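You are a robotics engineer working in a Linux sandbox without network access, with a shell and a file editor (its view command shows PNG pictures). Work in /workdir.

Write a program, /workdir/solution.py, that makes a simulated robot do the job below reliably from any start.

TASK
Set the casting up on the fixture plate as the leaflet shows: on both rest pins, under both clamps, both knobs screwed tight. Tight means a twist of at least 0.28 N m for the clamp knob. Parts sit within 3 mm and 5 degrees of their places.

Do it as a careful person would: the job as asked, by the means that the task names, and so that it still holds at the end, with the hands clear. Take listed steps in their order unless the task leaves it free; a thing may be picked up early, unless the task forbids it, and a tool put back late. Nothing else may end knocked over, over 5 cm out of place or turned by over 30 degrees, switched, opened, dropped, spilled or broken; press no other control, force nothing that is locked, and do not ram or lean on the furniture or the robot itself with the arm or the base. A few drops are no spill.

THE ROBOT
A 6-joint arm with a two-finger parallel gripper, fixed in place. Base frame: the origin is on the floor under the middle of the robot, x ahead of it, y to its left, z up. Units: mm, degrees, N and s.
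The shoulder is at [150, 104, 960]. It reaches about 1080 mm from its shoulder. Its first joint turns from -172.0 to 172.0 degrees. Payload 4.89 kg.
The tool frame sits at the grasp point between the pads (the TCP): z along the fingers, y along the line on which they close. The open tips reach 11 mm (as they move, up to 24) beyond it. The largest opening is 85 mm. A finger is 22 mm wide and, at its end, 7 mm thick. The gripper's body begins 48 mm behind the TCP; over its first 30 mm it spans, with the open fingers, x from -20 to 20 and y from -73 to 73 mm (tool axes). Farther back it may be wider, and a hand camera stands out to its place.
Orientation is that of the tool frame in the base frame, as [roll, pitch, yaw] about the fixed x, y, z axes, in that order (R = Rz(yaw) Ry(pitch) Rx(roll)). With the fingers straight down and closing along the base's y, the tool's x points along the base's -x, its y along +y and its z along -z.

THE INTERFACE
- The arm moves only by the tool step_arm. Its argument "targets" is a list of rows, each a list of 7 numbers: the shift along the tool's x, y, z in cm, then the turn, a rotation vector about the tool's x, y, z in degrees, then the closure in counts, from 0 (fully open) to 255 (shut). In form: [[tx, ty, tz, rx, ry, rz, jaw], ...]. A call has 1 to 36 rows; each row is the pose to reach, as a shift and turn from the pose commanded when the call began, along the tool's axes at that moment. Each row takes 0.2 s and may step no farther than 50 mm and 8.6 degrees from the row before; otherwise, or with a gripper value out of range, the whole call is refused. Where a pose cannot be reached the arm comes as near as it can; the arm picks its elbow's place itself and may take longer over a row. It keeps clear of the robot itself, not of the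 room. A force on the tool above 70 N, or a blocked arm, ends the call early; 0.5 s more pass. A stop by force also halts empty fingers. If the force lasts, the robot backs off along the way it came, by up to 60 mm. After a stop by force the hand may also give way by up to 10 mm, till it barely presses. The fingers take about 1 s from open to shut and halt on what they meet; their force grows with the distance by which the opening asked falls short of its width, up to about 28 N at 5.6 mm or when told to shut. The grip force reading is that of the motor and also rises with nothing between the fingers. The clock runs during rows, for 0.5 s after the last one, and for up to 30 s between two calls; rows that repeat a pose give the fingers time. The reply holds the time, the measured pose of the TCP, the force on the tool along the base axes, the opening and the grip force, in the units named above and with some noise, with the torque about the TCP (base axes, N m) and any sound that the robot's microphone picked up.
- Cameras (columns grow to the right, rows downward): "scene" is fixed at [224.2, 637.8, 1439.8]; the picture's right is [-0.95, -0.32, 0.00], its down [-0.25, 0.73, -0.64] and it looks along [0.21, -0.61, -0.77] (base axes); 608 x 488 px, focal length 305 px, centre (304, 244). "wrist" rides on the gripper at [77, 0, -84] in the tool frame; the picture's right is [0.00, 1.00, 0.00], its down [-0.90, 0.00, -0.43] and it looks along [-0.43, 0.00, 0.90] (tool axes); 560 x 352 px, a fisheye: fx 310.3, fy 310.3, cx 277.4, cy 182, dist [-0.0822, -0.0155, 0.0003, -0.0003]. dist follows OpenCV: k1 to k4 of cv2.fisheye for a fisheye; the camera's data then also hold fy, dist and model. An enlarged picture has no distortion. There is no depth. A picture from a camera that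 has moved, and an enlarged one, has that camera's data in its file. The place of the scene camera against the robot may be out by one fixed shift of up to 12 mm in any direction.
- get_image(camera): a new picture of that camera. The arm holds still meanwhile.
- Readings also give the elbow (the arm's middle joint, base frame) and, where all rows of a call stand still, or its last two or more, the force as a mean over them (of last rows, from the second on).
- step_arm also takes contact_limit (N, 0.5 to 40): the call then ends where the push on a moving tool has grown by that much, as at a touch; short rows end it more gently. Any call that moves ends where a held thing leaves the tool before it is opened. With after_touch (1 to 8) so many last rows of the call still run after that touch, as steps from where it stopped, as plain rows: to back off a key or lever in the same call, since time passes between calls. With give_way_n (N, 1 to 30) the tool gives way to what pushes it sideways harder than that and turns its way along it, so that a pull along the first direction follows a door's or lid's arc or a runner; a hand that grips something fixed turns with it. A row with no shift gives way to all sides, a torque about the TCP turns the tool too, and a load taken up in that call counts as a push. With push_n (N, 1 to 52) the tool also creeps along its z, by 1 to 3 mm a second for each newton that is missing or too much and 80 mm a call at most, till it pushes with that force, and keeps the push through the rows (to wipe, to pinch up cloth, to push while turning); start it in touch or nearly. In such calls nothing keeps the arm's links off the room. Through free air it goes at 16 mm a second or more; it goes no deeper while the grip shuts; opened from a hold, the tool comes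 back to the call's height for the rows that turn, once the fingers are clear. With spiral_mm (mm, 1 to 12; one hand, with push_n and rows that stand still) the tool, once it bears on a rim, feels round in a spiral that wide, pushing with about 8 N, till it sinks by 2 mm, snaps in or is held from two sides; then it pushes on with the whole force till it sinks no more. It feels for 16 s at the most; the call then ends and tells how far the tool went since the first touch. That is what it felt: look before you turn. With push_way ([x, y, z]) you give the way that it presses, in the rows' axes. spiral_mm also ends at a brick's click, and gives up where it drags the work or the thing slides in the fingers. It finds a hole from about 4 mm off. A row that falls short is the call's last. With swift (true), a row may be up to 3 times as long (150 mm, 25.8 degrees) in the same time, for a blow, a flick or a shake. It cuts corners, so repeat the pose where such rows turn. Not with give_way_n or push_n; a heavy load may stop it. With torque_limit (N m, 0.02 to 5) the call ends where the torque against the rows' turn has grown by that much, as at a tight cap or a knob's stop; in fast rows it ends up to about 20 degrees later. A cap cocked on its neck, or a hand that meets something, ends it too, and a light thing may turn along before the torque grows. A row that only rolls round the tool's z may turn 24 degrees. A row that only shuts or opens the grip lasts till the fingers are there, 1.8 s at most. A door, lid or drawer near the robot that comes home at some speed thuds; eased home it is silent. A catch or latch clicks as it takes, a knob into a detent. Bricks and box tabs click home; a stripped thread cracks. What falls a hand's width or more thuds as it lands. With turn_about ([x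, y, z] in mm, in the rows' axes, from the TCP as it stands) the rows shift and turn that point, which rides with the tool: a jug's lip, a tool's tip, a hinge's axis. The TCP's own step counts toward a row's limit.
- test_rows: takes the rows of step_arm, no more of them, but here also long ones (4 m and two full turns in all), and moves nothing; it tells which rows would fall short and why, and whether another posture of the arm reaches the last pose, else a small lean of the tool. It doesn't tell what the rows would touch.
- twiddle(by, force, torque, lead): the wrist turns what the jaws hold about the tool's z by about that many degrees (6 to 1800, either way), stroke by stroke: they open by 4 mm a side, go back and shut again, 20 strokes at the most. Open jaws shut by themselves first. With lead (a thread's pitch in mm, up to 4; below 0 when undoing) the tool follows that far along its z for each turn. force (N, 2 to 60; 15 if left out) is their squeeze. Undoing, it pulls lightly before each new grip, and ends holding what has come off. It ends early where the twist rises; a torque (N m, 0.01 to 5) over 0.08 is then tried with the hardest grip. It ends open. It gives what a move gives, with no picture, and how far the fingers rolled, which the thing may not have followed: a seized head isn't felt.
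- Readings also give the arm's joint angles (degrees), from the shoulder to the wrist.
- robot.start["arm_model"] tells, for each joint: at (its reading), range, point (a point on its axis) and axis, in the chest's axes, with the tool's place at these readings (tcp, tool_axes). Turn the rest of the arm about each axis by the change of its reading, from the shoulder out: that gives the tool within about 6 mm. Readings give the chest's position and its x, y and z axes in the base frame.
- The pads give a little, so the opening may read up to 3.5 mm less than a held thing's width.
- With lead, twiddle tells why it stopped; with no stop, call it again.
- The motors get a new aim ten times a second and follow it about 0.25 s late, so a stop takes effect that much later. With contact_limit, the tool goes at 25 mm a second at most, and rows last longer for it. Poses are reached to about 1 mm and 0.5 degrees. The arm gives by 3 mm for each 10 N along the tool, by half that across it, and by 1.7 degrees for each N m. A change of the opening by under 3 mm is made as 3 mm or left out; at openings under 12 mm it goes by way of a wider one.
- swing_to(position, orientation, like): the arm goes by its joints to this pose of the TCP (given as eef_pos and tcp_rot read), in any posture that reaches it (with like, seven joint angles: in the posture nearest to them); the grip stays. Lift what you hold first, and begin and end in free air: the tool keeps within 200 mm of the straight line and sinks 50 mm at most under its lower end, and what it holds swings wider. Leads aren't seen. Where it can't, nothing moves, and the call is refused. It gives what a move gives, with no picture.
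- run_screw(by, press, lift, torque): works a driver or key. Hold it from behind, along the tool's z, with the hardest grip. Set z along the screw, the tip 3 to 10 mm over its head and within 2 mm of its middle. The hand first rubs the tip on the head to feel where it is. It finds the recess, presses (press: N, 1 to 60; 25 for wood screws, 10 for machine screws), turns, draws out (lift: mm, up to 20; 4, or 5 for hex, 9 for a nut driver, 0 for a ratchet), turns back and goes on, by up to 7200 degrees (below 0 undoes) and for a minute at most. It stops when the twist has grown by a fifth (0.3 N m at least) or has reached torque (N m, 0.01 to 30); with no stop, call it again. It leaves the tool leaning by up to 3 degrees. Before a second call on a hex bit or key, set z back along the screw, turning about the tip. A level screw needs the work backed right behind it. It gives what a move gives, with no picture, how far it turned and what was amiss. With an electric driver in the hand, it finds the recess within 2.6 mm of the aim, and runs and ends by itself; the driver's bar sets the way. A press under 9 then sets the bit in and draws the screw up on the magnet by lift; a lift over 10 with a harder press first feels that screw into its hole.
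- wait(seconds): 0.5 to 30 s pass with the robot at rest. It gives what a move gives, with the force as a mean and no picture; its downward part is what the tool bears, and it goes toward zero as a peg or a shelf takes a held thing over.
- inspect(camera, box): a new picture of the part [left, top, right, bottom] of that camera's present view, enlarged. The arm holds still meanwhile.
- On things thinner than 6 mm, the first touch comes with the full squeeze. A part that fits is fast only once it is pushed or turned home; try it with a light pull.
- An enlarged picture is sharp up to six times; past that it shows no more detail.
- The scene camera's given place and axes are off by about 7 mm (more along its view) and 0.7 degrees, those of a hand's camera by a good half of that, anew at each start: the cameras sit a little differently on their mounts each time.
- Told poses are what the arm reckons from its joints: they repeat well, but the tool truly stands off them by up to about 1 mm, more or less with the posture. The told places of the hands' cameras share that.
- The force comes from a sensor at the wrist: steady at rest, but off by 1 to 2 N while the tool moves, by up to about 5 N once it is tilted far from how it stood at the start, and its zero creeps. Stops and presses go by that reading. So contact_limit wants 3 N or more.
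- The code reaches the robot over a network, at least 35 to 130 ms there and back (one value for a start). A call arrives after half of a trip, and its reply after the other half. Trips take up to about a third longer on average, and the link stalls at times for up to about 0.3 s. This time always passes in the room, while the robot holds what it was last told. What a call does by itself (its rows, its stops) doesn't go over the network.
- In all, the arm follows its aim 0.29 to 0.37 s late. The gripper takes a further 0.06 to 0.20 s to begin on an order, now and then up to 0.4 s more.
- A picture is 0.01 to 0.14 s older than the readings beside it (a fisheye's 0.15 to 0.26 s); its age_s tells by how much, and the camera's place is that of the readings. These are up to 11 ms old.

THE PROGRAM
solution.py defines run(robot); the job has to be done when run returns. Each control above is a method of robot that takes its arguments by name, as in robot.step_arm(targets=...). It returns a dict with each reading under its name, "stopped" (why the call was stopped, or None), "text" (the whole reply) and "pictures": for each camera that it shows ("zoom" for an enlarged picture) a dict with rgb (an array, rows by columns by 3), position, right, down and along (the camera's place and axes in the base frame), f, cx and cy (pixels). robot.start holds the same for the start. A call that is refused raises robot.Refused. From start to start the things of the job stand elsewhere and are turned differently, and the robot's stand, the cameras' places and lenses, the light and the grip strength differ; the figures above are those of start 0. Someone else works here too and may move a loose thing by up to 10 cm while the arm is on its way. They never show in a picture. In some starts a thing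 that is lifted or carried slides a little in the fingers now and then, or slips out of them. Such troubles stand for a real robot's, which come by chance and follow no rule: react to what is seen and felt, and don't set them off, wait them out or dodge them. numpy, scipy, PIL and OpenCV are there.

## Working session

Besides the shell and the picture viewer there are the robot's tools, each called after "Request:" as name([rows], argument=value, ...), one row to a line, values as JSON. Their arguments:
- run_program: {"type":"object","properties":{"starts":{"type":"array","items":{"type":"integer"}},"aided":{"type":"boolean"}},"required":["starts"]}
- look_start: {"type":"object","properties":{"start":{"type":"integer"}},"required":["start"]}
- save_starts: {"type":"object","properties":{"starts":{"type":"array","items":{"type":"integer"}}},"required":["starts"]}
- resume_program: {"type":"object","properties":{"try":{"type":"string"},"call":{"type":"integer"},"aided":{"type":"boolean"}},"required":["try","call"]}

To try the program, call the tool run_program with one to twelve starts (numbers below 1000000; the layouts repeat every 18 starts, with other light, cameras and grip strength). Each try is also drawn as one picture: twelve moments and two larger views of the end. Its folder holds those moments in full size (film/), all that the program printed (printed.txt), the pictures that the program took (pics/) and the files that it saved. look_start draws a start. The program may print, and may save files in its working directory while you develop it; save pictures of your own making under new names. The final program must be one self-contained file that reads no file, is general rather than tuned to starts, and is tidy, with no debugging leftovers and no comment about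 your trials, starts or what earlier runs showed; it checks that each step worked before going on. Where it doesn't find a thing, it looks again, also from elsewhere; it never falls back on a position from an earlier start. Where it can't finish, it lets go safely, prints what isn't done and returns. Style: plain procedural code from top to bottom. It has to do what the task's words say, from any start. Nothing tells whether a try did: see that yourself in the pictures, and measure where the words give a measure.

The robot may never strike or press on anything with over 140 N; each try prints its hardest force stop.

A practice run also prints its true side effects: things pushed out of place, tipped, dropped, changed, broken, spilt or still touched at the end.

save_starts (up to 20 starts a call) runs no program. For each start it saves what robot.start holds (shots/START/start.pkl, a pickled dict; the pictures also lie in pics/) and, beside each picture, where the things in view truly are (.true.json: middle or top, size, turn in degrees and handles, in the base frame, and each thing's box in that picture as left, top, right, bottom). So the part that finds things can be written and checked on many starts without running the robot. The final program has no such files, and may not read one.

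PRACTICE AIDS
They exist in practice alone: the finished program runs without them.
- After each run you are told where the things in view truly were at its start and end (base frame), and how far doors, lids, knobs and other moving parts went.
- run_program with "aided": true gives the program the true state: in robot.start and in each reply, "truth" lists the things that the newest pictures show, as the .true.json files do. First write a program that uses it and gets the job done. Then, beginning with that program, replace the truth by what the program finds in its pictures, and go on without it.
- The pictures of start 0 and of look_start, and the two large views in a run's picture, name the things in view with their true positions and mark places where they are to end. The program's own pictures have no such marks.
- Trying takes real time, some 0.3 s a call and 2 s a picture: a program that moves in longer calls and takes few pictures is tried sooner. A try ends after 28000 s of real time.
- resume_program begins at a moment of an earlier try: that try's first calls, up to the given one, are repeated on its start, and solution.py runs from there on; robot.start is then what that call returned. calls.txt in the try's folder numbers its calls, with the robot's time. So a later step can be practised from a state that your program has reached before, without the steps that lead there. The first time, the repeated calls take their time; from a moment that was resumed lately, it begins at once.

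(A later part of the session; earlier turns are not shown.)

View /workdir/dev/m0.png

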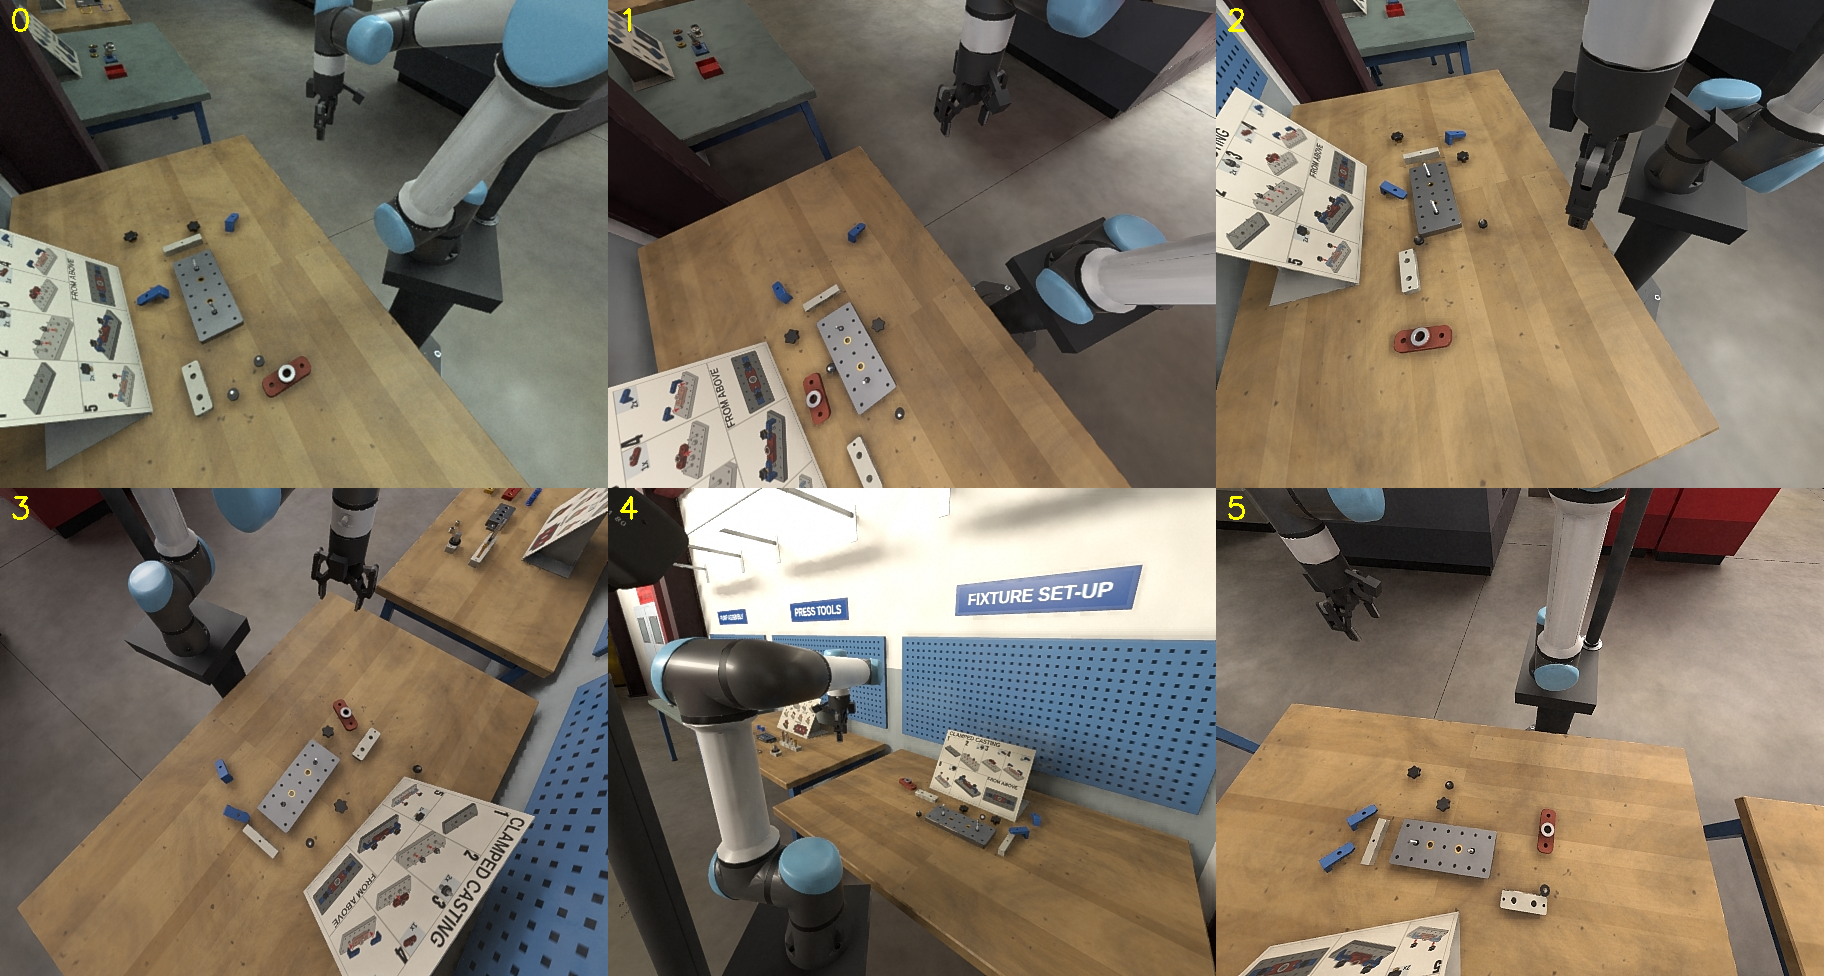

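View /workdir/dev/m1.png

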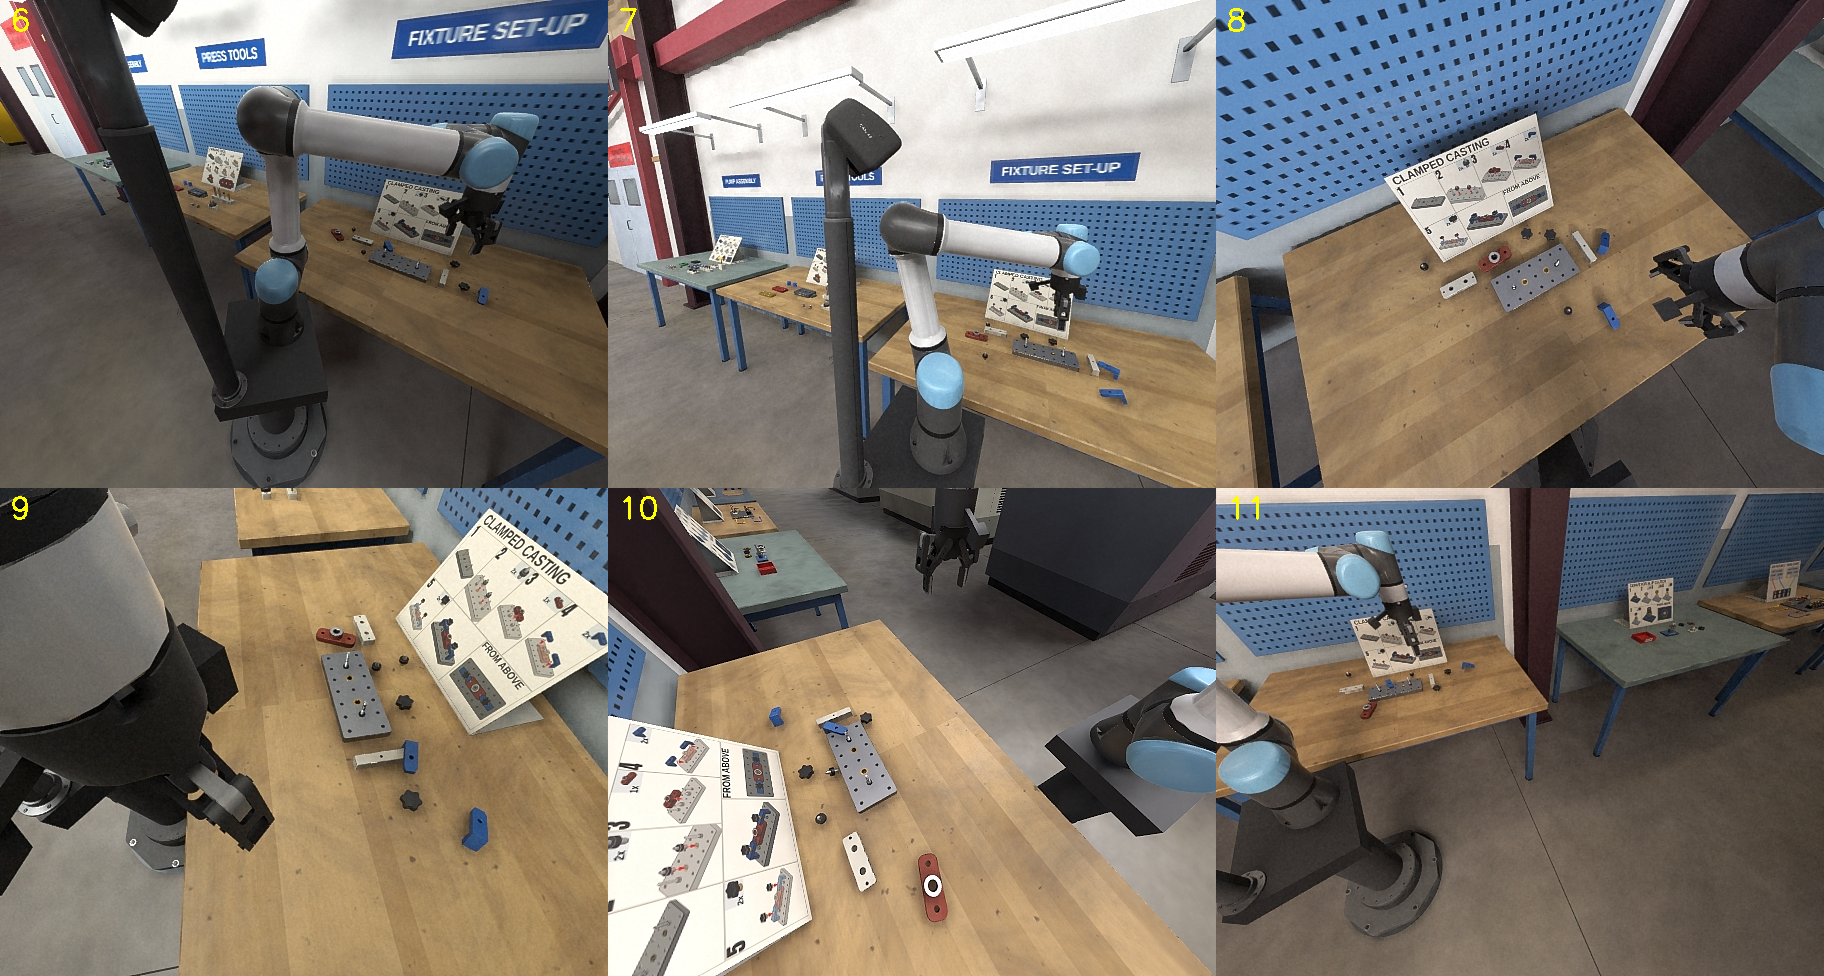

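View /workdir/dev/m2.png

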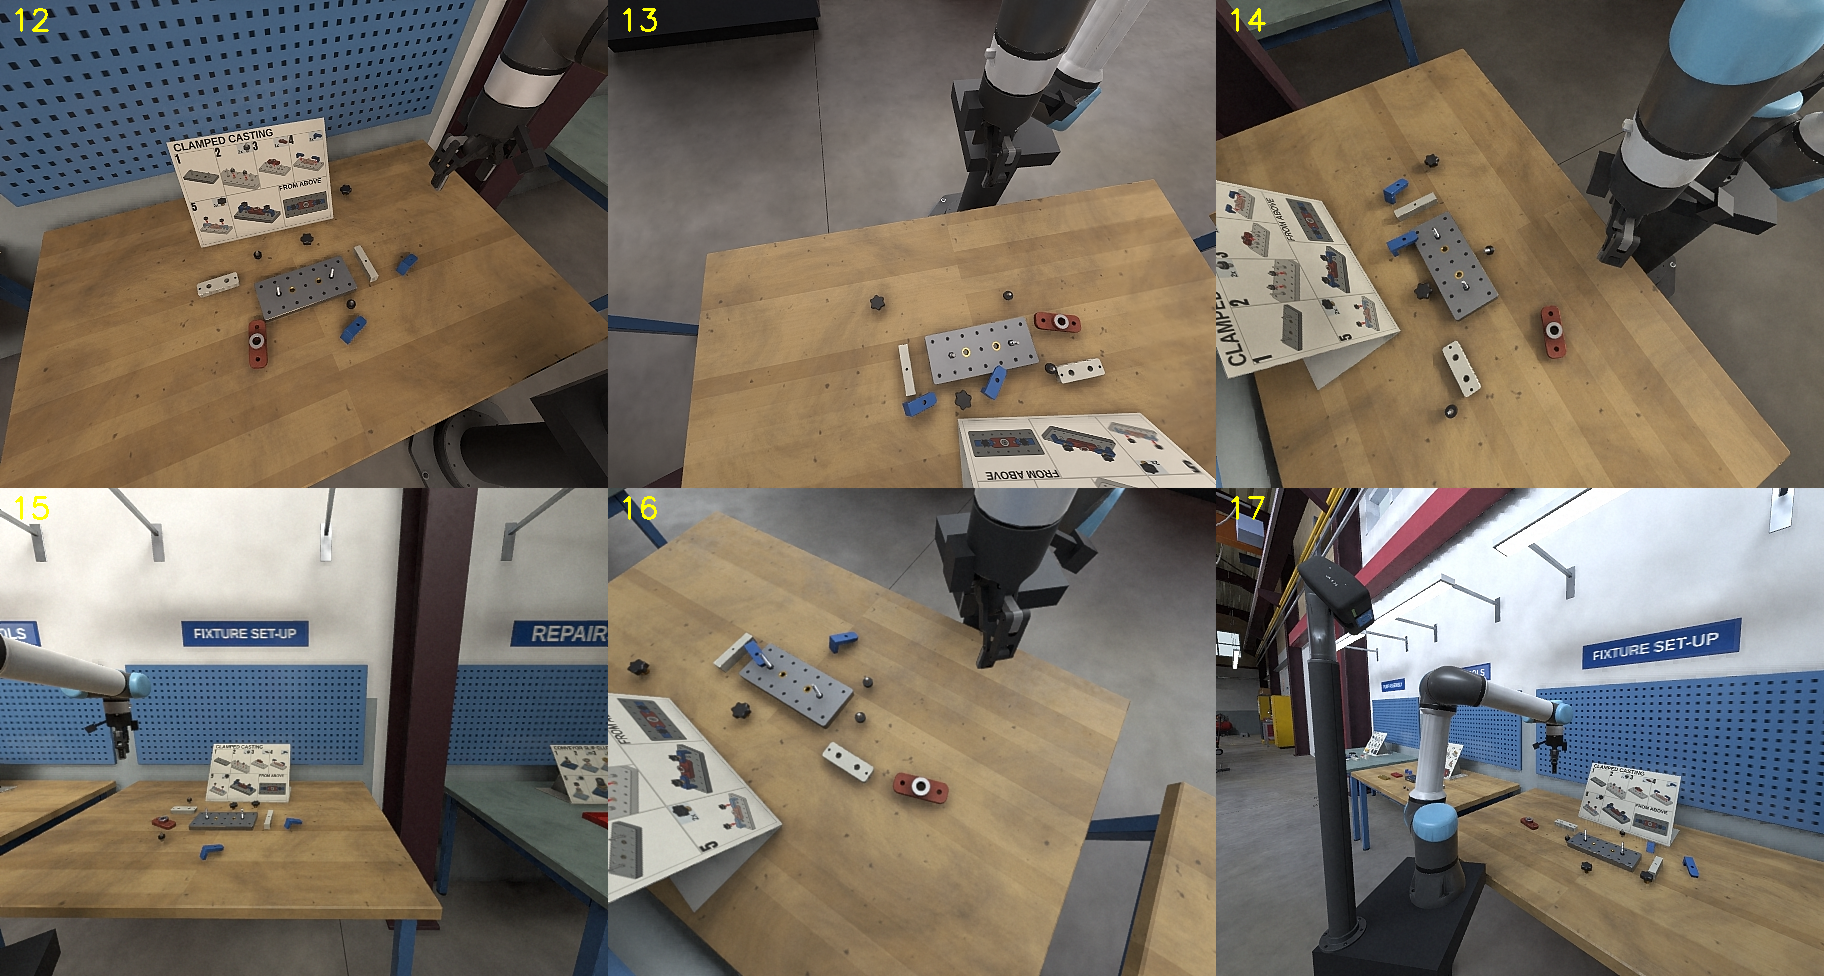

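```bash
cd /workdir; cat > dev/base.py <<'E'
import pickle
import numpy as np
from scipy.spatial.transform import Rotation as Rot
S = {}
def note(r):
    S['r'] = r
    S['p'] = np.array(r['eef_pos'], float)
    S['R'] = Rot.from_euler('xyz', r['tcp_rot'], degrees=True).as_matrix()
    return r
def down(yaw, tilt=0):
    # tool x (camera side) points along yaw
    c, s = np.cos(np.radians(yaw)), np.sin(np.radians(yaw))
    R = np.array([[c, s, 0], [s, -c, 0], [0, 0, -1.]])
    return R @ Rot.from_euler('y', tilt, degrees=True).as_matrix()
def move(robot, p, R=None, jaw=None, mm=40, deg=8, hold=1, **kw):
    if jaw is not None: S['jaw'] = jaw
    R = S['R'] if R is None else R
    d = S['R'].T @ (np.array(p, float) - S['p'])
    rv = Rot.from_matrix(S['R'].T @ R).as_rotvec(degrees=True)
    n = int(max(1, np.ceil(np.linalg.norm(d) / mm), np.ceil(np.linalg.norm(rv) / deg)))
    rows = [list(d * k / n / 10) + list(rv * k / n) + [S['jaw']] for k in range(1, n + 1)]
    rows += [rows[-1]] * hold
    r = note(robot.step_arm(targets=[[float(x) for x in w] for w in rows], **kw))
    return r
LOG = []
def snap(robot, box=None, cam='wrist', tag=''):
    r = robot.get_image(camera=cam) if box is None else robot.inspect(camera=cam, box=[int(b) for b in box])
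    LOG.append((tag, S['p'].copy(), S['R'].copy(), r))
    return r
def dump(name='log.pkl'):
    pickle.dump(LOG, open(name, 'wb'))
E
cat dev/base.py > solution.py; cat >> solution.py <<'E'
def run(robot):
    note(robot.start); S['jaw']=0
    print(robot.start.get('truth'))
    r=snap(robot,[160,110,340,250],'scene')
    print(r['text'], r.keys(), {k:v for k,v in r['pictures']['zoom'].items() if k!='rgb'}, r['pictures']['zoom']['rgb'].shape)
    snap(robot,[225,180,335,235],'scene')
    c=np.array([560,500,746.])
    yaw=np.degrees(np.arctan2(c[1],c[0]))+180
    R=down(yaw,25.5)
    print(R, R@np.array([-.43,0,.9]))
    cam=np.array([77,0,-84.])
    r=move(robot,c+[0,0,420]-R@cam,R)
    print(r['text'], r.keys(), r['pictures'].keys())
    r=snap(robot)
    print(r['text'],r.get('truth'))
    r=snap(robot,[177,120,377,245])
    print(r['text'], {k:v for k,v in r['pictures']['zoom'].items() if k!='rgb'}, r['pictures']['zoom']['rgb'].shape)
    r=snap(robot,[0,0,560,352])
    print(r['text'], {k:v for k,v in r['pictures']['zoom'].items() if k!='rgb'}, r['pictures']['zoom']['rgb'].shape)
    r=snap(robot,[300,100,380,180])
    print(r['text'], {k:v for k,v in r['pictures']['zoom'].items() if k!='rgb'}, r['pictures']['zoom']['rgb'].shape)
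    R=down(yaw,-20)
    r=move(robot,c+[0,0,200],R)
    snap(robot)
    snap(robot,[80,0,280,150])
    snap(robot,[280,0,480,150])
    snap(robot,[80,110,280,260])
    snap(robot,[280,110,480,260])
    dump()
E
```

```text
(no output)
```

Request:
run_program(starts=[12], aided=true)

```text
start 12: the program ran to its end; ended at 5 s after 13 calls; force stops 0; side effects: none; picture: runs/003_start12/film.png
truly, at the start (base frame, mm): bearing casting middle [445.0, 695.0, 761.0], turned 171.0 degrees; rest pin middle [474.0, 443.0, 763.0], turned -172.0 degrees; heel clamp middle [413.0, 458.0, 754.0], turned 119.0 degrees; rest pin middle [689.0, 648.0, 763.0], turned -113.0 degrees; heel clamp middle [547.0, 239.0, 754.0], turned 119.0 degrees; clamp knob middle [703.0, 495.0, 760.0], turned -164.0 degrees; clamp knob middle [868.0, 307.0, 760.0], turned -114.0 degrees
truly, at the end (base frame, mm): bearing casting middle [445.0, 695.0, 761.0], turned 171.0 degrees; rest pin middle [474.0, 443.0, 763.0], turned -172.0 degrees; heel clamp middle [413.0, 458.0, 754.0], turned 119.0 degrees; rest pin middle [689.0, 648.0, 763.0], turned -113.0 degrees; heel clamp middle [547.0, 239.0, 754.0], turned 119.0 degrees; clamp knob middle [703.0, 495.0, 760.0], turned -164.0 degrees; clamp knob middle [868.0, 307.0, 760.0], turned -114.0 degrees; leaflet middle [866.0, 596.0, 879.0], turned -90.0 degrees
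mm and 1.0 degrees)
joints allow a turn about the tool's z of: [180.0, -170.0]
chest position: [-0.0, -0.1, 959.9]
chest axes: [[1.0, 0.0001, 0.0], [-0.0001, 1.0, 0.0], [0.0, 0.0, 1.0]] dict_keys(['stopped', 'text', 'time', 'eef_pos', 'tcp_rot', 'contact_force', 'torque', 'grip_width', 'finger_force', 'joint angles', 'elbow', 'out of reach, approached as far as the arm can', "joints allow a turn about the tool's z of", 'chest position', 'chest axes', 'truth', 'pictures']) dict_keys([])
taken [{'name': 'bearing casting', 'centre': [445.0, 695.0, 761.0], 'size': [112.0, 42.0, 30.0], 'yaw': 171.0, 'tilt': 0, 'foot_top_z': [746.0, 777.0]}, {'name': 'rest pin', 'centre': [474.0, 443.0, 763.0], 'size': [24.0, 24.0, 34.0], 'yaw': -172.0, 'tilt': 0, 'foot_top_z': [746.0, 780.0]}, {'name': 'heel clamp', 'centre': [413.0, 458.0, 754.0], 'size': [70.0, 26.0, 37.0], 'yaw': 119.0, 'tilt': 23, 'foot_top_z': [723.0, 785.0]}, {'name': 'rest pin', 'centre': [689.0, 648.0, 763.0], 'size': [24.0, 24.0, 34.0], 'yaw': -113.0, 'tilt': 0, 'foot_top_z': [746.0, 780.0]}, {'name': 'heel clamp', 'centre': [547.0, 239.0, 754.0], 'size': [70.0, 26.0, 37.0], 'yaw': 119.0, 'tilt': 23, 'foot_top_z': [723.0, 785.0]}, {'name': 'clamp knob', 'centre': [703.0, 495.0, 760.0], 'size': [39.0, 36.0, 27.0], 'yaw': -164.0, 'tilt': 0, 'foot_top_z': [746.0, 773.0]}, {'name': 'clamp knob', 'centre': [868.0, 307.0, 760.0], 'size': [39.0, 36.0, 27.0], 'yaw': -114.0, 'tilt': 0, 'foot_top_z': [746.0, 773.0]}, {'name': 'leaflet', 'centre': [866.0, 596.0, 879.0], 'size': [420.0, 193.0, 265.0], 'yaw': -90.0, 'tilt': 0, 'foot_top_z': [746.0, 1012.0]}]
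2.63 times; it has an f, cx and cy of its own {'position': array([ 555.1,  492.4, 1166.9]), 'right': array([-0.652 ,  0.7582, -0.0025]), 'down': array([0.7581, 0.652 , 0.013 ]), 'along': array([ 0.0115,  0.0066, -0.9999]), 'f': 814.8, 'cx': 281.1, 'cy': 278.3, 'age_s': 0.24} (560, 560, 3)
0.42 times; it has an f, cx and cy of its own {'position': array([ 555.1,  492.4, 1166.9]), 'right': array([-0.6518,  0.7583, -0.0024]), 'down': array([0.7582, 0.6518, 0.0129]), 'along': array([ 0.0113,  0.0066, -0.9999]), 'f': 130.6, 'cx': 279.8, 'cy': 279.8, 'age_s': 0.233} (560, 560, 3)
6.33 times; it has an f, cx and cy of its own {'position': array([ 555.1,  492.4, 1166.9]), 'right': array([-0.6517,  0.7584, -0.0024]), 'down': array([0.7583, 0.6517, 0.0128]), 'along': array([ 0.0112,  0.0065, -0.9999]), 'f': 1963.8, 'cx': -143.6, 'cy': 567.5, 'age_s': 0.25} (560, 560, 3)
```

```bash
cd /workdir; ls -R runs/003_start12; cut -c1-600 runs/003_start12/printed.txt; cat runs/003_start12/calls.txt | cut -c1-200
```

```text
runs/003_start12:
calls.txt
film
film.png
log.pkl
pics
printed.txt
solution.py

runs/003_start12/film:
00_0s.png
01_0s.png
02_0s.png
03_5s.png
04_5s.png
05_5s.png
06_5s.png
07_5s.png
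08_5s.png
09_5s.png
10_5s.png
11_5s.png

runs/003_start12/pics:
000_scene.json
000_scene.png
000_wrist.json
000_wrist.png
001_zoom.json
001_zoom.png
002_zoom.json
002_zoom.png
004_wrist.json
004_wrist.png
005_zoom.json
005_zoom.png
006_zoom.json
006_zoom.png
007_zoom.json
007_zoom.png
009_wrist.json
009_wrist.png
010_zoom.json
010_zoom.png
012_zoom.json
012_zoom.png
013_zoom.json
013_zoom.png
014_zoom.json
014_zoom.png
[{'name': 'bearing casting', 'centre': [445.0, 695.0, 761.0], 'size': [112.0, 42.0, 30.0], 'yaw': 171.0, 'tilt': 0, 'foot_top_z': [746.0, 777.0]}, {'name': 'rest pin', 'centre': [474.0, 443.0, 763.0], 'size': [24.0, 24.0, 34.0], 'yaw': -172.0, 'tilt': 0, 'foot_top_z': [746.0, 780.0]}, {'name': 'heel clamp', 'centre': [413.0, 458.0, 754.0], 'size': [70.0, 26.0, 37.0], 'yaw': 119.0, 'tilt': 23, 'foot_top_z': [723.0, 785.0]}, {'name': 'rest pin', 'centre': [689.0, 648.0, 763.0], 'size': [24.0, 24.0, 34.0], 'yaw': -113.0, 'tilt': 0, 'foot_top_z': [746.0, 780.0]}, {'name': 'heel clamp', 'centre': [
3.38 times; it has an f, cx and cy of its own dict_keys(['stopped', 'text', '3.38 times; it has an f, cx and cy of its own', 'truth', 'pictures']) {'position': array([ 231.2,  646.9, 1447. ]), 'right': array([-0.2721, -0.9623,  0.    ]), 'down': array([-0.787 ,  0.2225, -0.5755]), 'along': array([ 0.5538, -0.1566, -0.8178]), 'f': 949.6, 'cx': 486.4, 'cy': 460.2, 'age_s': 0.095} (488, 608, 3)
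[[-0.67327236 -0.66601577 -0.32113444]
 [-0.60113603  0.74593766 -0.28672718]
 [ 0.4305111   0.         -0.90258528]] [ 4.86116492e-04  4.34032582e-04 -9.97446528e-01]
time: 2.5
eef_pos: [582.1, 515.8, 1058.0]
tcp_rot: [-179.8, -24.7, -139.4]
contact_force: [0.5, -0.4, -0.4]
torque: [0.02, 0.09, 0.04]
grip_width: 85.3
finger_force: 0.0
joint angles: [35.0, 62.0, 0.0, 3.9, 41.4, 92.5, -5.1]
elbow: [362.9, 220.9, 1159.9]
out of reach, approached as far as the arm can: row 7 (row 7: joint 3 at its end (1 is at the shoulder); short by 7.0 mm and 1.0 degrees)
joints allow a turn about the tool's z of: [180.0, -170.0]
chest position: [-0.0, -0.1, 959.9]
chest axes: [[1.0, 0.0001, 0.0], [-0.0001, 1.0, 0.0], [0.0, 0.0, 1.0]] dict_keys(['stopped', 'text', 'time', 'eef_pos', 'tcp_rot', 'contact_force', 'torque', 'grip_width', 'finger_force', 'joint angles', 'elbow', 'out of reach, approached as far as the arm can', "joints allow a turn about the tool's z of", 'chest position', 'chest axes', 'truth', 'pictures']) dict_keys([])
taken [{'name': 'bearing casting', 'centre': [445.0, 695.0, 761.0], 'size': [112.0, 42.0, 30.0], 'yaw': 171.0, 'tilt': 0, 'foot_top_z': [746.0, 777.0]}, {'name': 'rest pin', 'centre': [474.0, 443.0, 763.0], 'size': [24.0, 24.0, 34.0], 'yaw': -172.0, 'tilt': 0, 'foot_top_z': [746.0, 780.0]}, {'name': 'heel clamp', 'centre': [413.0, 458.0, 754.0], 'size': [70.0, 26.0, 37.0], 'yaw': 119.0, 'tilt': 23, 'foot_top_z': [723.0, 785.0]}, {'name': 'rest pin', 'centre': [689.0, 648.0, 763.0], 'size': [24.0, 24.0, 34.0], 'yaw': -113.0, 'tilt': 0, 'foot_top_z': [746.0, 780.0]}, {'name': 'heel clamp', 'cent
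2.63 times; it has an f, cx and cy of its own {'position': array([ 555.1,  492.4, 1166.9]), 'right': array([-0.652 ,  0.7582, -0.0025]), 'down': array([0.7581, 0.652 , 0.013 ]), 'along': array([ 0.0115,  0.0066, -0.9999]), 'f': 814.8, 'cx': 281.1, 'cy': 278.3, 'age_s': 0.24} (560, 560, 3)
0.42 times; it has an f, cx and cy of its own {'position': array([ 555.1,  492.4, 1166.9]), 'right': array([-0.6518,  0.7583, -0.0024]), 'down': array([0.7582, 0.6518, 0.0129]), 'along': array([ 0.0113,  0.0066, -0.9999]), 'f': 130.6, 'cx': 279.8, 'cy': 279.8, 'age_s': 0.233} (560, 560, 3)
6.33 times; it has an f, cx and cy of its own {'position': array([ 555.1,  492.4, 1166.9]), 'right': array([-0.6517,  0.7584, -0.0024]), 'down': array([0.7583, 0.6517, 0.0128]), 'along': array([ 0.0112,  0.0065, -0.9999]), 'f': 1963.8, 'cx': -143.6, 'cy': 567.5, 'age_s': 0.25} (560, 560, 3)
1 0.0 s inspect
2 0.1 s inspect
3 2.5 s step_arm
4 2.5 s get_image
5 2.6 s inspect
6 2.6 s inspect
7 2.7 s inspect
8 4.9 s step_arm
9 5.0 s get_image
10 5.0 s inspect
11 5.1 s inspect
12 5.1 s inspect
13 5.2 s inspect
```

View /workdir/runs/003_start12/film.png

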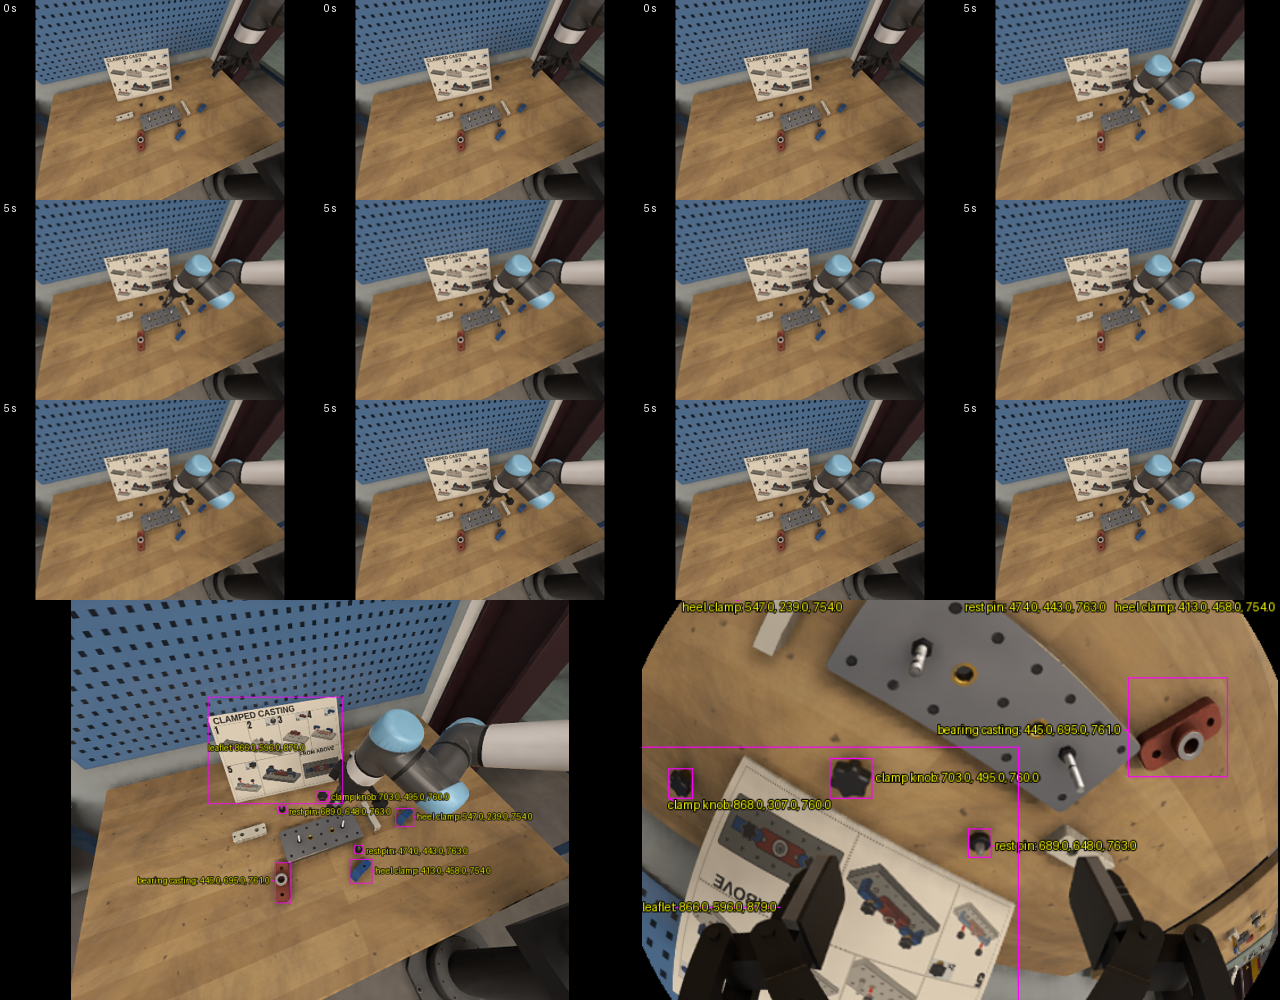

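```bash
cd /workdir; cat > dev/cat.py <<'E'
import sys,numpy as np
from PIL import Image,ImageDraw
out,cols=sys.argv[1],int(sys.argv[2]); fs=sys.argv[3:]
sc=1
if fs[0].replace('.','').isdigit(): sc=float(fs[0]); fs=fs[1:]
ims=[Image.open(f).convert('RGB') for f in fs]
ims=[i.resize((int(i.width*sc),int(i.height*sc)),Image.LANCZOS) for i in ims]
w=max(i.width for i in ims);h=max(i.height for i in ims)
M=Image.new('RGB',(w*cols,h*((len(ims)+cols-1)//cols)))
for k,i in enumerate(ims):
    ImageDraw.Draw(i).text((3,3),fs[k].split('/')[-1],fill=(255,255,0))
    M.paste(i,(k%cols*w,k//cols*h))
M.save(out)
E
P=runs/003_start12/pics; python3 dev/cat.py dev/a.png 3 $P/001_zoom.png $P/002_zoom.png $P/004_wrist.png $P/005_zoom.png $P/006_zoom.png $P/007_zoom.png
```

```text
(no output)
```

View /workdir/dev/a.png

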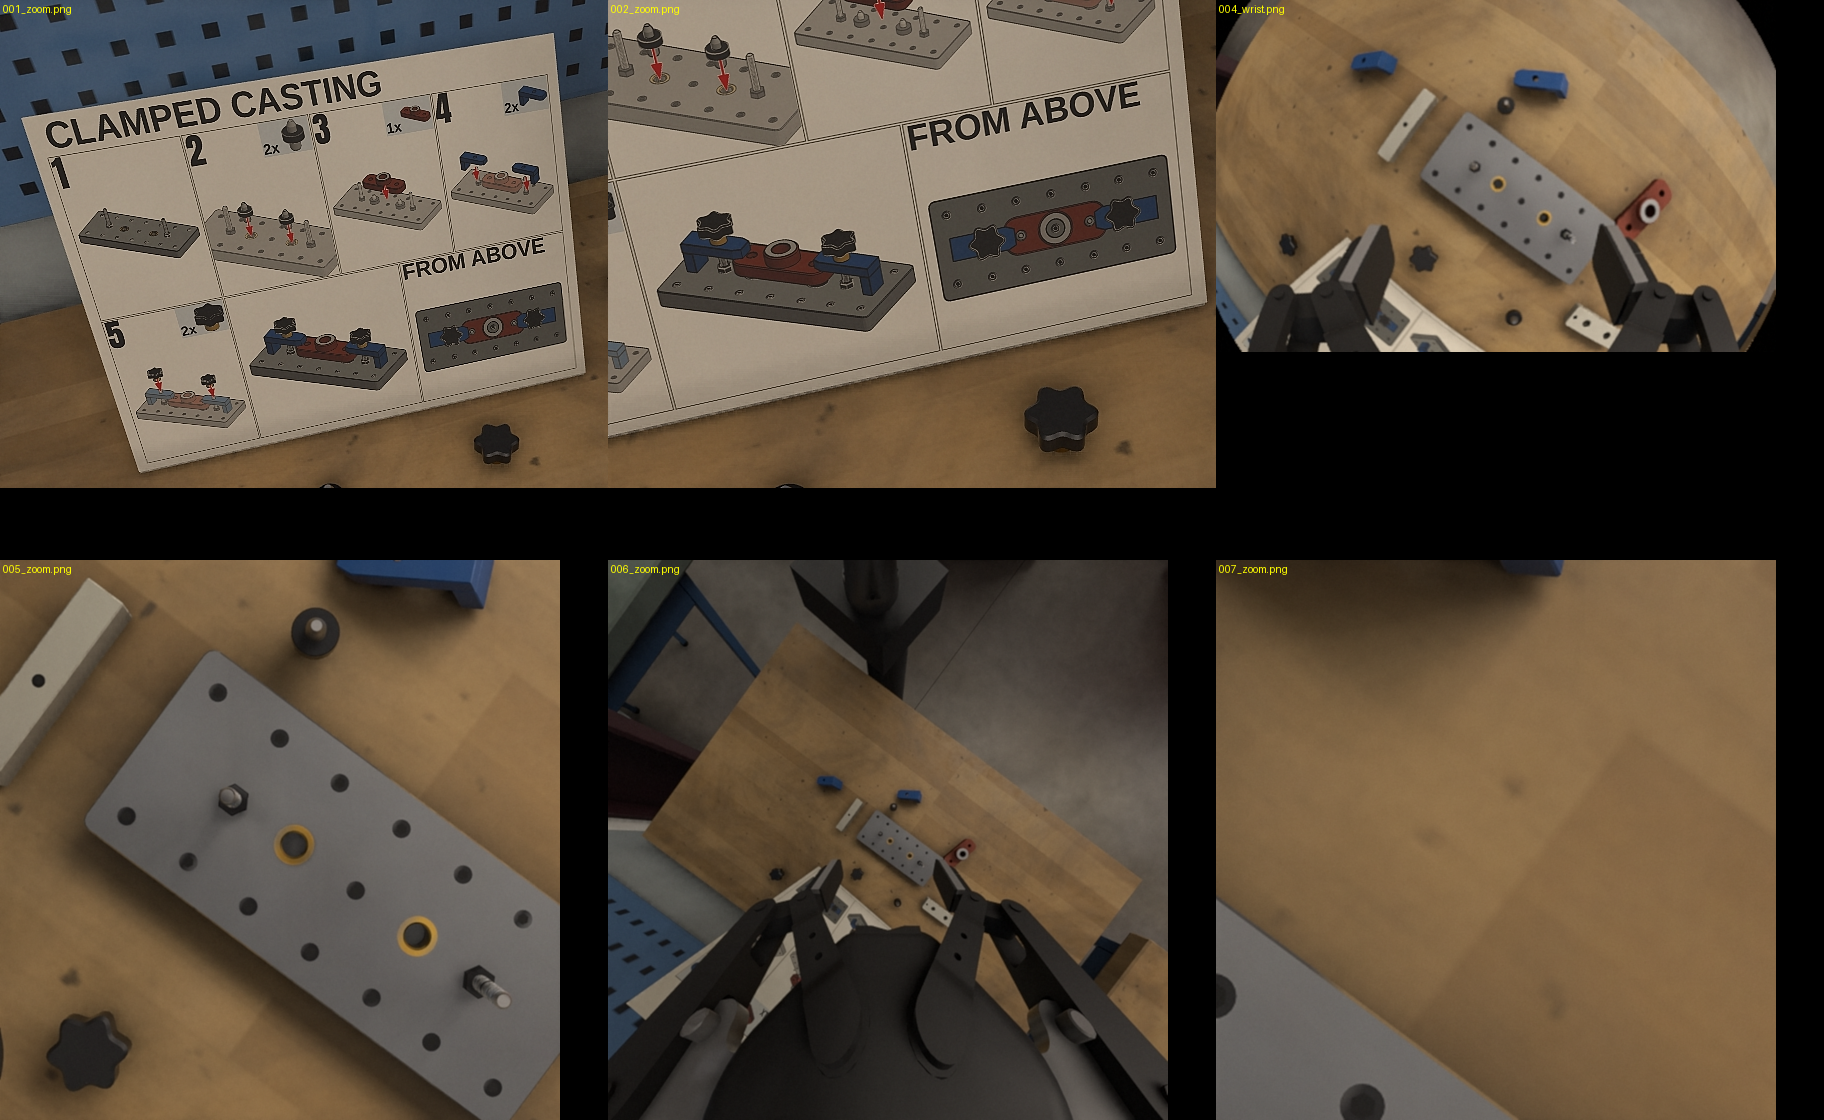

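```bash
cd /workdir; cat > dev/arm.py <<'E'
import pickle,numpy as np
from scipy.spatial.transform import Rotation as Rot
np.set_printoptions(precision=2,suppress=True,linewidth=200)
for s in [0,1,9,10,16]:
    d=pickle.load(open(f'shots/{s}/start.pkl','rb')); m=d['arm_model']
    P=np.array(m['point']);A=np.array(m['axis']);t=np.array(m['tcp']);T=np.array(m['tool_axes'])
    q=np.array([0,0,0,90,90,90,0.])
    for i in range(7):
        if i==2: continue
        R=Rot.from_rotvec(A[i]*np.radians(q[i]-m['at'][i])).as_matrix()
        c=P[i].copy()
        P[i:]=(P[i:]-c)@R.T+c; A[i:]=A[i:]@R.T; t=R@(t-c)+c; T=T@R.T
    print(s,m['range']); print(P.ravel()); print(A.ravel()); print(t,T.ravel())
for s in range(18):
    d=pickle.load(open(f'shots/{s}/start.pkl','rb'))
    w=d['pictures']['wrist'];R=Rot.from_euler('xyz',d['tcp_rot'],degrees=True).as_matrix()
    print(s,d['arm_model']['point'][0],R.T@(w['position']-d['eef_pos']),R.T@w['along']*100,R.T@w['right']*100,w['f'],w['fy'],w['cx'],w['cy'],w['dist']*100,w['rgb'].shape,w['rgb'].mean((0,1)))
E
python3 dev/arm.py
```

```text
0 [[-170.0, 170.0], [-95.0, 112.0], [0.0, 0.0], [2.0, 164.0], [-66.0, 273.0], [-170.0, 170.0], [-175.0, 175.0]]
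[ 60.     0.     0.    59.99 137.97   0.    59.99 137.97   0.    60.04   7.06 424.96 452.03   7.01 424.92 452.   134.   424.92 551.97 133.98 324.92]
[ 0.  0.  1. -0.  1.  0.  0.  0.  0. -0.  1.  0.  0. -1.  0. -1. -0.  0. -0. -0. -1.]
[551.98 133.96 182.82] [-1. -0.  0. -0.  1. -0. -0. -0. -1.]
1 [[-170.0, 170.0], [-95.0, 112.0], [0.0, 0.0], [2.0, 164.0], [-66.0, 273.0], [-170.0, 170.0], [-175.0, 175.0]]
[ 60.     0.     0.    59.99 137.98   0.    59.99 137.98   0.    60.08   7.03 425.01 452.02   6.98 424.94 452.01 134.02 424.94 552.01 134.   324.99]
[ 0.  0.  1.  0.  1.  0.  0.  0.  0.  0.  1.  0. -0. -1. -0. -1.  0.  0. -0.  0. -1.]
[552.03 133.95 182.89] [-1. -0.  0. -0.  1.  0. -0.  0. -1.]
9 [[-170.0, 170.0], [-95.0, 112.0], [0.0, 0.0], [2.0, 164.0], [-66.0, 273.0], [-170.0, 170.0], [-175.0, 175.0]]
[ 60.     0.     0.    60.01 138.01   0.    60.01 138.01   0.    59.98   7.04 424.99 451.95   6.97 425.05 451.96 133.96 425.05 551.94 133.99 325.02]
[ 0.  0.  1.  0.  1. -0.  0.  0.  0.  0.  1. -0. -0. -1.  0. -1.  0. -0.  0.  0. -1.]
[551.98 133.96 183.02] [-1.  0. -0.  0.  1.  0.  0.  0. -1.]
10 [[-170.0, 170.0], [-95.0, 112.0], [0.0, 0.0], [2.0, 164.0], [-66.0, 273.0], [-170.0, 170.0], [-175.0, 175.0]]
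[ 60.     0.     0.    60.03 138.03   0.    60.03 138.03   0.    60.04   6.98 424.99 451.97   6.99 425.01 452.02 134.05 425.01 552.05 134.   324.96]
[ 0.  0.  1. -0.  1. -0.  0.  0.  0. -0.  1. -0.  0. -1. -0. -1. -0. -0.  0.  0. -1.]
[552.02 133.99 182.96] [-1. -0. -0. -0.  1.  0.  0.  0. -1.]
16 [[-170.0, 170.0], [-95.0, 112.0], [0.0, 0.0], [2.0, 164.0], [-66.0, 273.0], [-170.0, 170.0], [-175.0, 175.0]]
[ 60.     0.     0.    59.98 138.01   0.    59.98 138.01   0.    60.     7.   425.03 452.     6.94 424.99 452.01 133.97 424.99 552.05 133.99 324.99]
[ 0.  0.  1.  0.  1.  0.  0.  0.  0.  0.  1.  0. -0. -1. -0. -1.  0.  0. -0. -0. -1.]
[552.01 133.91 182.99] [-1.  0.  0.  0.  1. -0. -0. -0. -1.]
0 [60.0, 0.0, 0.0] [ 78.4   -0.11 -83.9 ] [-43.1   -0.03  90.24] [  0.03 100.     0.05] 310.3 310.3 277.4 182.0 [-8.22 -1.55  0.03 -0.03] (352, 560, 3) [119.92 105.41  81.24]
1 [60.0, 0.0, 0.0] [ 78.21  -0.25 -84.17] [-42.84   0.    90.36] [ -0.07 100.    -0.03] 310.3 310.3 277.4 182.0 [-8.22 -1.55  0.03 -0.03] (352, 560, 3) [94.04 82.98 74.07]
2 [60.0, 0.0, 0.0] [ 78.4  -0.2 -83.7] [-43.11  -0.02  90.23] [ -0.07 100.    -0.02] 310.3 310.3 277.4 182.0 [-8.22 -1.55  0.03 -0.03] (352, 560, 3) [117.33 102.05  79.82]
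3 [60.0, 0.0, 0.0] [ 77.8    0.04 -83.4 ] [-43.08  -0.03  90.24] [  0.07 100.     0.06] 310.3 310.3 277.4 182.0 [-8.22 -1.55  0.03 -0.03] (352, 560, 3) [122.29 106.4   83.8 ]
4 [60.0, 0.0, 0.0] [ 78.4  -0.4 -84.1] [-43.1   -0.01  90.23] [ -0.01 100.     0.01] 310.3 310.3 277.4 182.0 [-8.22 -1.55  0.03 -0.03] (352, 560, 3) [105.53  86.64  63.35]
5 [60.0, 0.0, 0.0] [ 78.05   0.   -84.06] [-43.13  -0.09  90.22] [ -0.06 100.     0.08] 310.3 310.3 277.4 182.0 [-8.22 -1.55  0.03 -0.03] (352, 560, 3) [139.8  117.52  98.29]
6 [60.0, 0.0, 0.0] [ 78.   -0.6 -83.9] [-42.9    0.11  90.34] [  0.23 100.    -0.01] 310.3 310.3 277.4 182.0 [-8.22 -1.55  0.03 -0.03] (352, 560, 3) [97.82 90.64 79.26]
7 [60.0, 0.0, 0.0] [ 78.3  -0.1 -84. ] [-43.12   0.07  90.22] [ -0.08 100.    -0.12] 310.3 310.3 277.4 182.0 [-8.22 -1.55  0.03 -0.03] (352, 560, 3) [152.58 136.47 113.8 ]
8 [60.0, 0.0, 0.0] [ 78.6   -0.16 -83.9 ] [-43.01   0.01  90.28] [  0.02 100.    -0.02] 310.3 310.3 277.4 182.0 [-8.22 -1.55  0.03 -0.03] (352, 560, 3) [119.54  99.19  78.73]
9 [60.0, 0.0, 0.0] [ 78.2   -0.14 -84.  ] [-43.04  -0.09  90.26] [ -0.1  100.     0.07] 310.3 310.3 277.4 182.0 [-8.22 -1.55  0.03 -0.03] (352, 560, 3) [116.16  99.29  76.55]
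10 [60.0, 0.0, 0.0] [ 79.05  -0.16 -83.84] [-43.1   -0.02  90.23] [ -0.13 100.    -0.05] 310.3 310.3 277.4 182.0 [-8.22 -1.55  0.03 -0.03] (352, 560, 3) [155.51 139.37 111.04]
11 [60.0, 0.0, 0.0] [ 78.45   0.   -84.06] [-42.98  -0.08  90.3 ] [ -0.06 100.     0.07] 310.3 310.3 277.4 182.0 [-8.22 -1.55  0.03 -0.03] (352, 560, 3) [123.53  97.64  73.98]
12 [60.0, 0.0, 0.0] [ 78.25  -0.12 -83.94] [-42.96   0.08  90.31] [  0.02 100.    -0.07] 310.3 310.3 277.4 182.0 [-8.22 -1.55  0.03 -0.03] (352, 560, 3) [109.25  89.86  66.84]
13 [60.0, 0.0, 0.0] [ 78.3   0.1 -84.2] [-42.94  -0.14  90.31] [  0.08 100.     0.19] 310.3 310.3 277.4 182.0 [-8.22 -1.55  0.03 -0.03] (352, 560, 3) [120.1  103.35  84.64]
14 [60.0, 0.0, 0.0] [ 78.4   -0.06 -83.9 ] [-42.97   0.06  90.3 ] [  0.01 100.    -0.06] 310.3 310.3 277.4 182.0 [-8.22 -1.55  0.03 -0.03] (352, 560, 3) [120.03 103.1   81.3 ]
15 [60.0, 0.0, 0.0] [ 78.3   0.  -83.9] [-43.13   0.1   90.22] [  0.08 100.    -0.07] 310.3 310.3 277.4 182.0 [-8.22 -1.55  0.03 -0.03] (352, 560, 3) [123.18 110.02  90.59]
16 [60.0, 0.0, 0.0] [ 78.35  -0.1  -84.04] [-42.97  -0.07  90.3 ] [ -0.09 100.     0.03] 310.3 310.3 277.4 182.0 [-8.22 -1.55  0.03 -0.03] (352, 560, 3) [130.96 116.15  91.88]
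17 [60.0, 0.0, 0.0] [ 78.3   -0.03 -84.2 ] [-42.99  -0.05  90.29] [ -0.17 100.    -0.03] 310.3 310.3 277.4 182.0 [-8.22 -1.55  0.03 -0.03] (352, 560, 3) [130.82 112.64  92.86]
```

```bash
cd /workdir; cat >> dev/base.py <<'E'
CAM = np.array([78.3, -0.1, -84.0])
def ik(p, R):
    z = R[:, 2]
    w = p - 242 * z - np.array([60, 0, 960.])
    r = np.hypot(w[0], w[1])
    if r < 200: return None
    q0 = np.arctan2(w[1], w[0]) - np.arcsin(134 / r)
    out = np.array([np.cos(q0), np.sin(q0), 0]); n = np.array([-np.sin(q0), np.cos(q0), 0])
    u = np.cross(z, n); u /= np.linalg.norm(u)
    c = w - 100 * u
    a, h = c @ out, c[2]
    cs = (a * a + h * h - 425**2 - 392**2) / (2 * 425 * 392)
    if abs(cs) > 1: return None
    q3 = np.arccos(cs)
    q1 = np.arctan2(a, h) - np.arctan2(392 * np.sin(q3), 425 + 392 * cs)
    q4 = q1 + q3 - np.arctan2(-u[2], u @ out)
    q5 = np.arccos(z @ n)
    q6 = np.arctan2(R[:, 0] @ np.cross(z, -u), R[:, 0] @ -u)
    return np.degrees([q0, q1, 0, q3, q4, q5, q6])
def fish(v):
    r = np.hypot(v[0], v[1]); t = np.arctan2(r, v[2])
    td = t * (1 - .0822 * t**2 - .0155 * t**4)
    return np.array([277.4, 182]) + 310.3 * td * v[:2] / max(r, 1e-9)
def view(robot, T, d, yaw, tilt, size, tag=''):
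    R = down(yaw, tilt)
    al = R @ np.array([-.4305, 0, .9026])
    p = np.array(T) - d * al - R @ CAM
    q = ik(p, R)
    if q is None or abs(q[6]) > 170 or q[3] < 10:
        print('skip', tag, yaw, tilt, q); return
    q0 = np.array(S['r']['joint angles'])
    if S['p'][2] < 880: move(robot, [S['p'][0], S['p'][1], 880])
    hi = np.array([p[0], p[1], max(p[2], 880)])
    if abs(q[6] - q0[6]) > 120:
        note(robot.swing_to(position=hi.tolist(), orientation=Rot.from_matrix(R).as_euler('xyz', degrees=True).tolist(), like=q.tolist()))
    else:
        move(robot, hi, R)
    r = move(robot, p, R, hold=3)
    print(tag, np.round(q, 1), r['joint angles'], np.round(S['p'] - p, 1), r['stopped'])
    h = max(47, 310.3 * size / 2 / d)
    snap(robot, [277 - h, max(0, 182 - h), 277 + h, min(352, 182 + h)], tag=tag)
E
cat dev/base.py > solution.py; cat >> solution.py <<'E'
def run(robot):
    note(robot.start); S['jaw']=0
    c=[565,520,766]
    for yaw,tilt,d in [(225,0,300),(180,25,280),(135,0,280),(90,10,280),(270,25,280),(315,0,280),(350,20,280),(180,-20,280)]:
        view(robot,c,d,yaw,tilt,260,'plate')
    for T,size,views,tag in [([565,520,785],180,[(180,-35,230),(0,75,230)],'stud'),
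        ([474,443,763],60,[(270,25,170),(270,-35,190),(90,80,200)],'pin'),
        ([445,695,761],130,[(171,25,190),(171,-30,200),(100,-30,200),(261,80,220),(351,80,220)],'casting'),
        ([547,239,758],90,[(209,25,190),(209,-35,200),(119,-20,200),(299,-20,200),(29,80,220),(119,80,220)],'clamp'),
        ([868,307,760],60,[(200,0,170),(200,-35,190)],'knob'),([703,495,760],60,[(200,25,170),(90,80,200),(270,80,200)],'knob')]:
        for yaw,tilt,d in views:
            view(robot,T,d,yaw,tilt,size,tag)
    dump()
E
```

```text
(no output)
```

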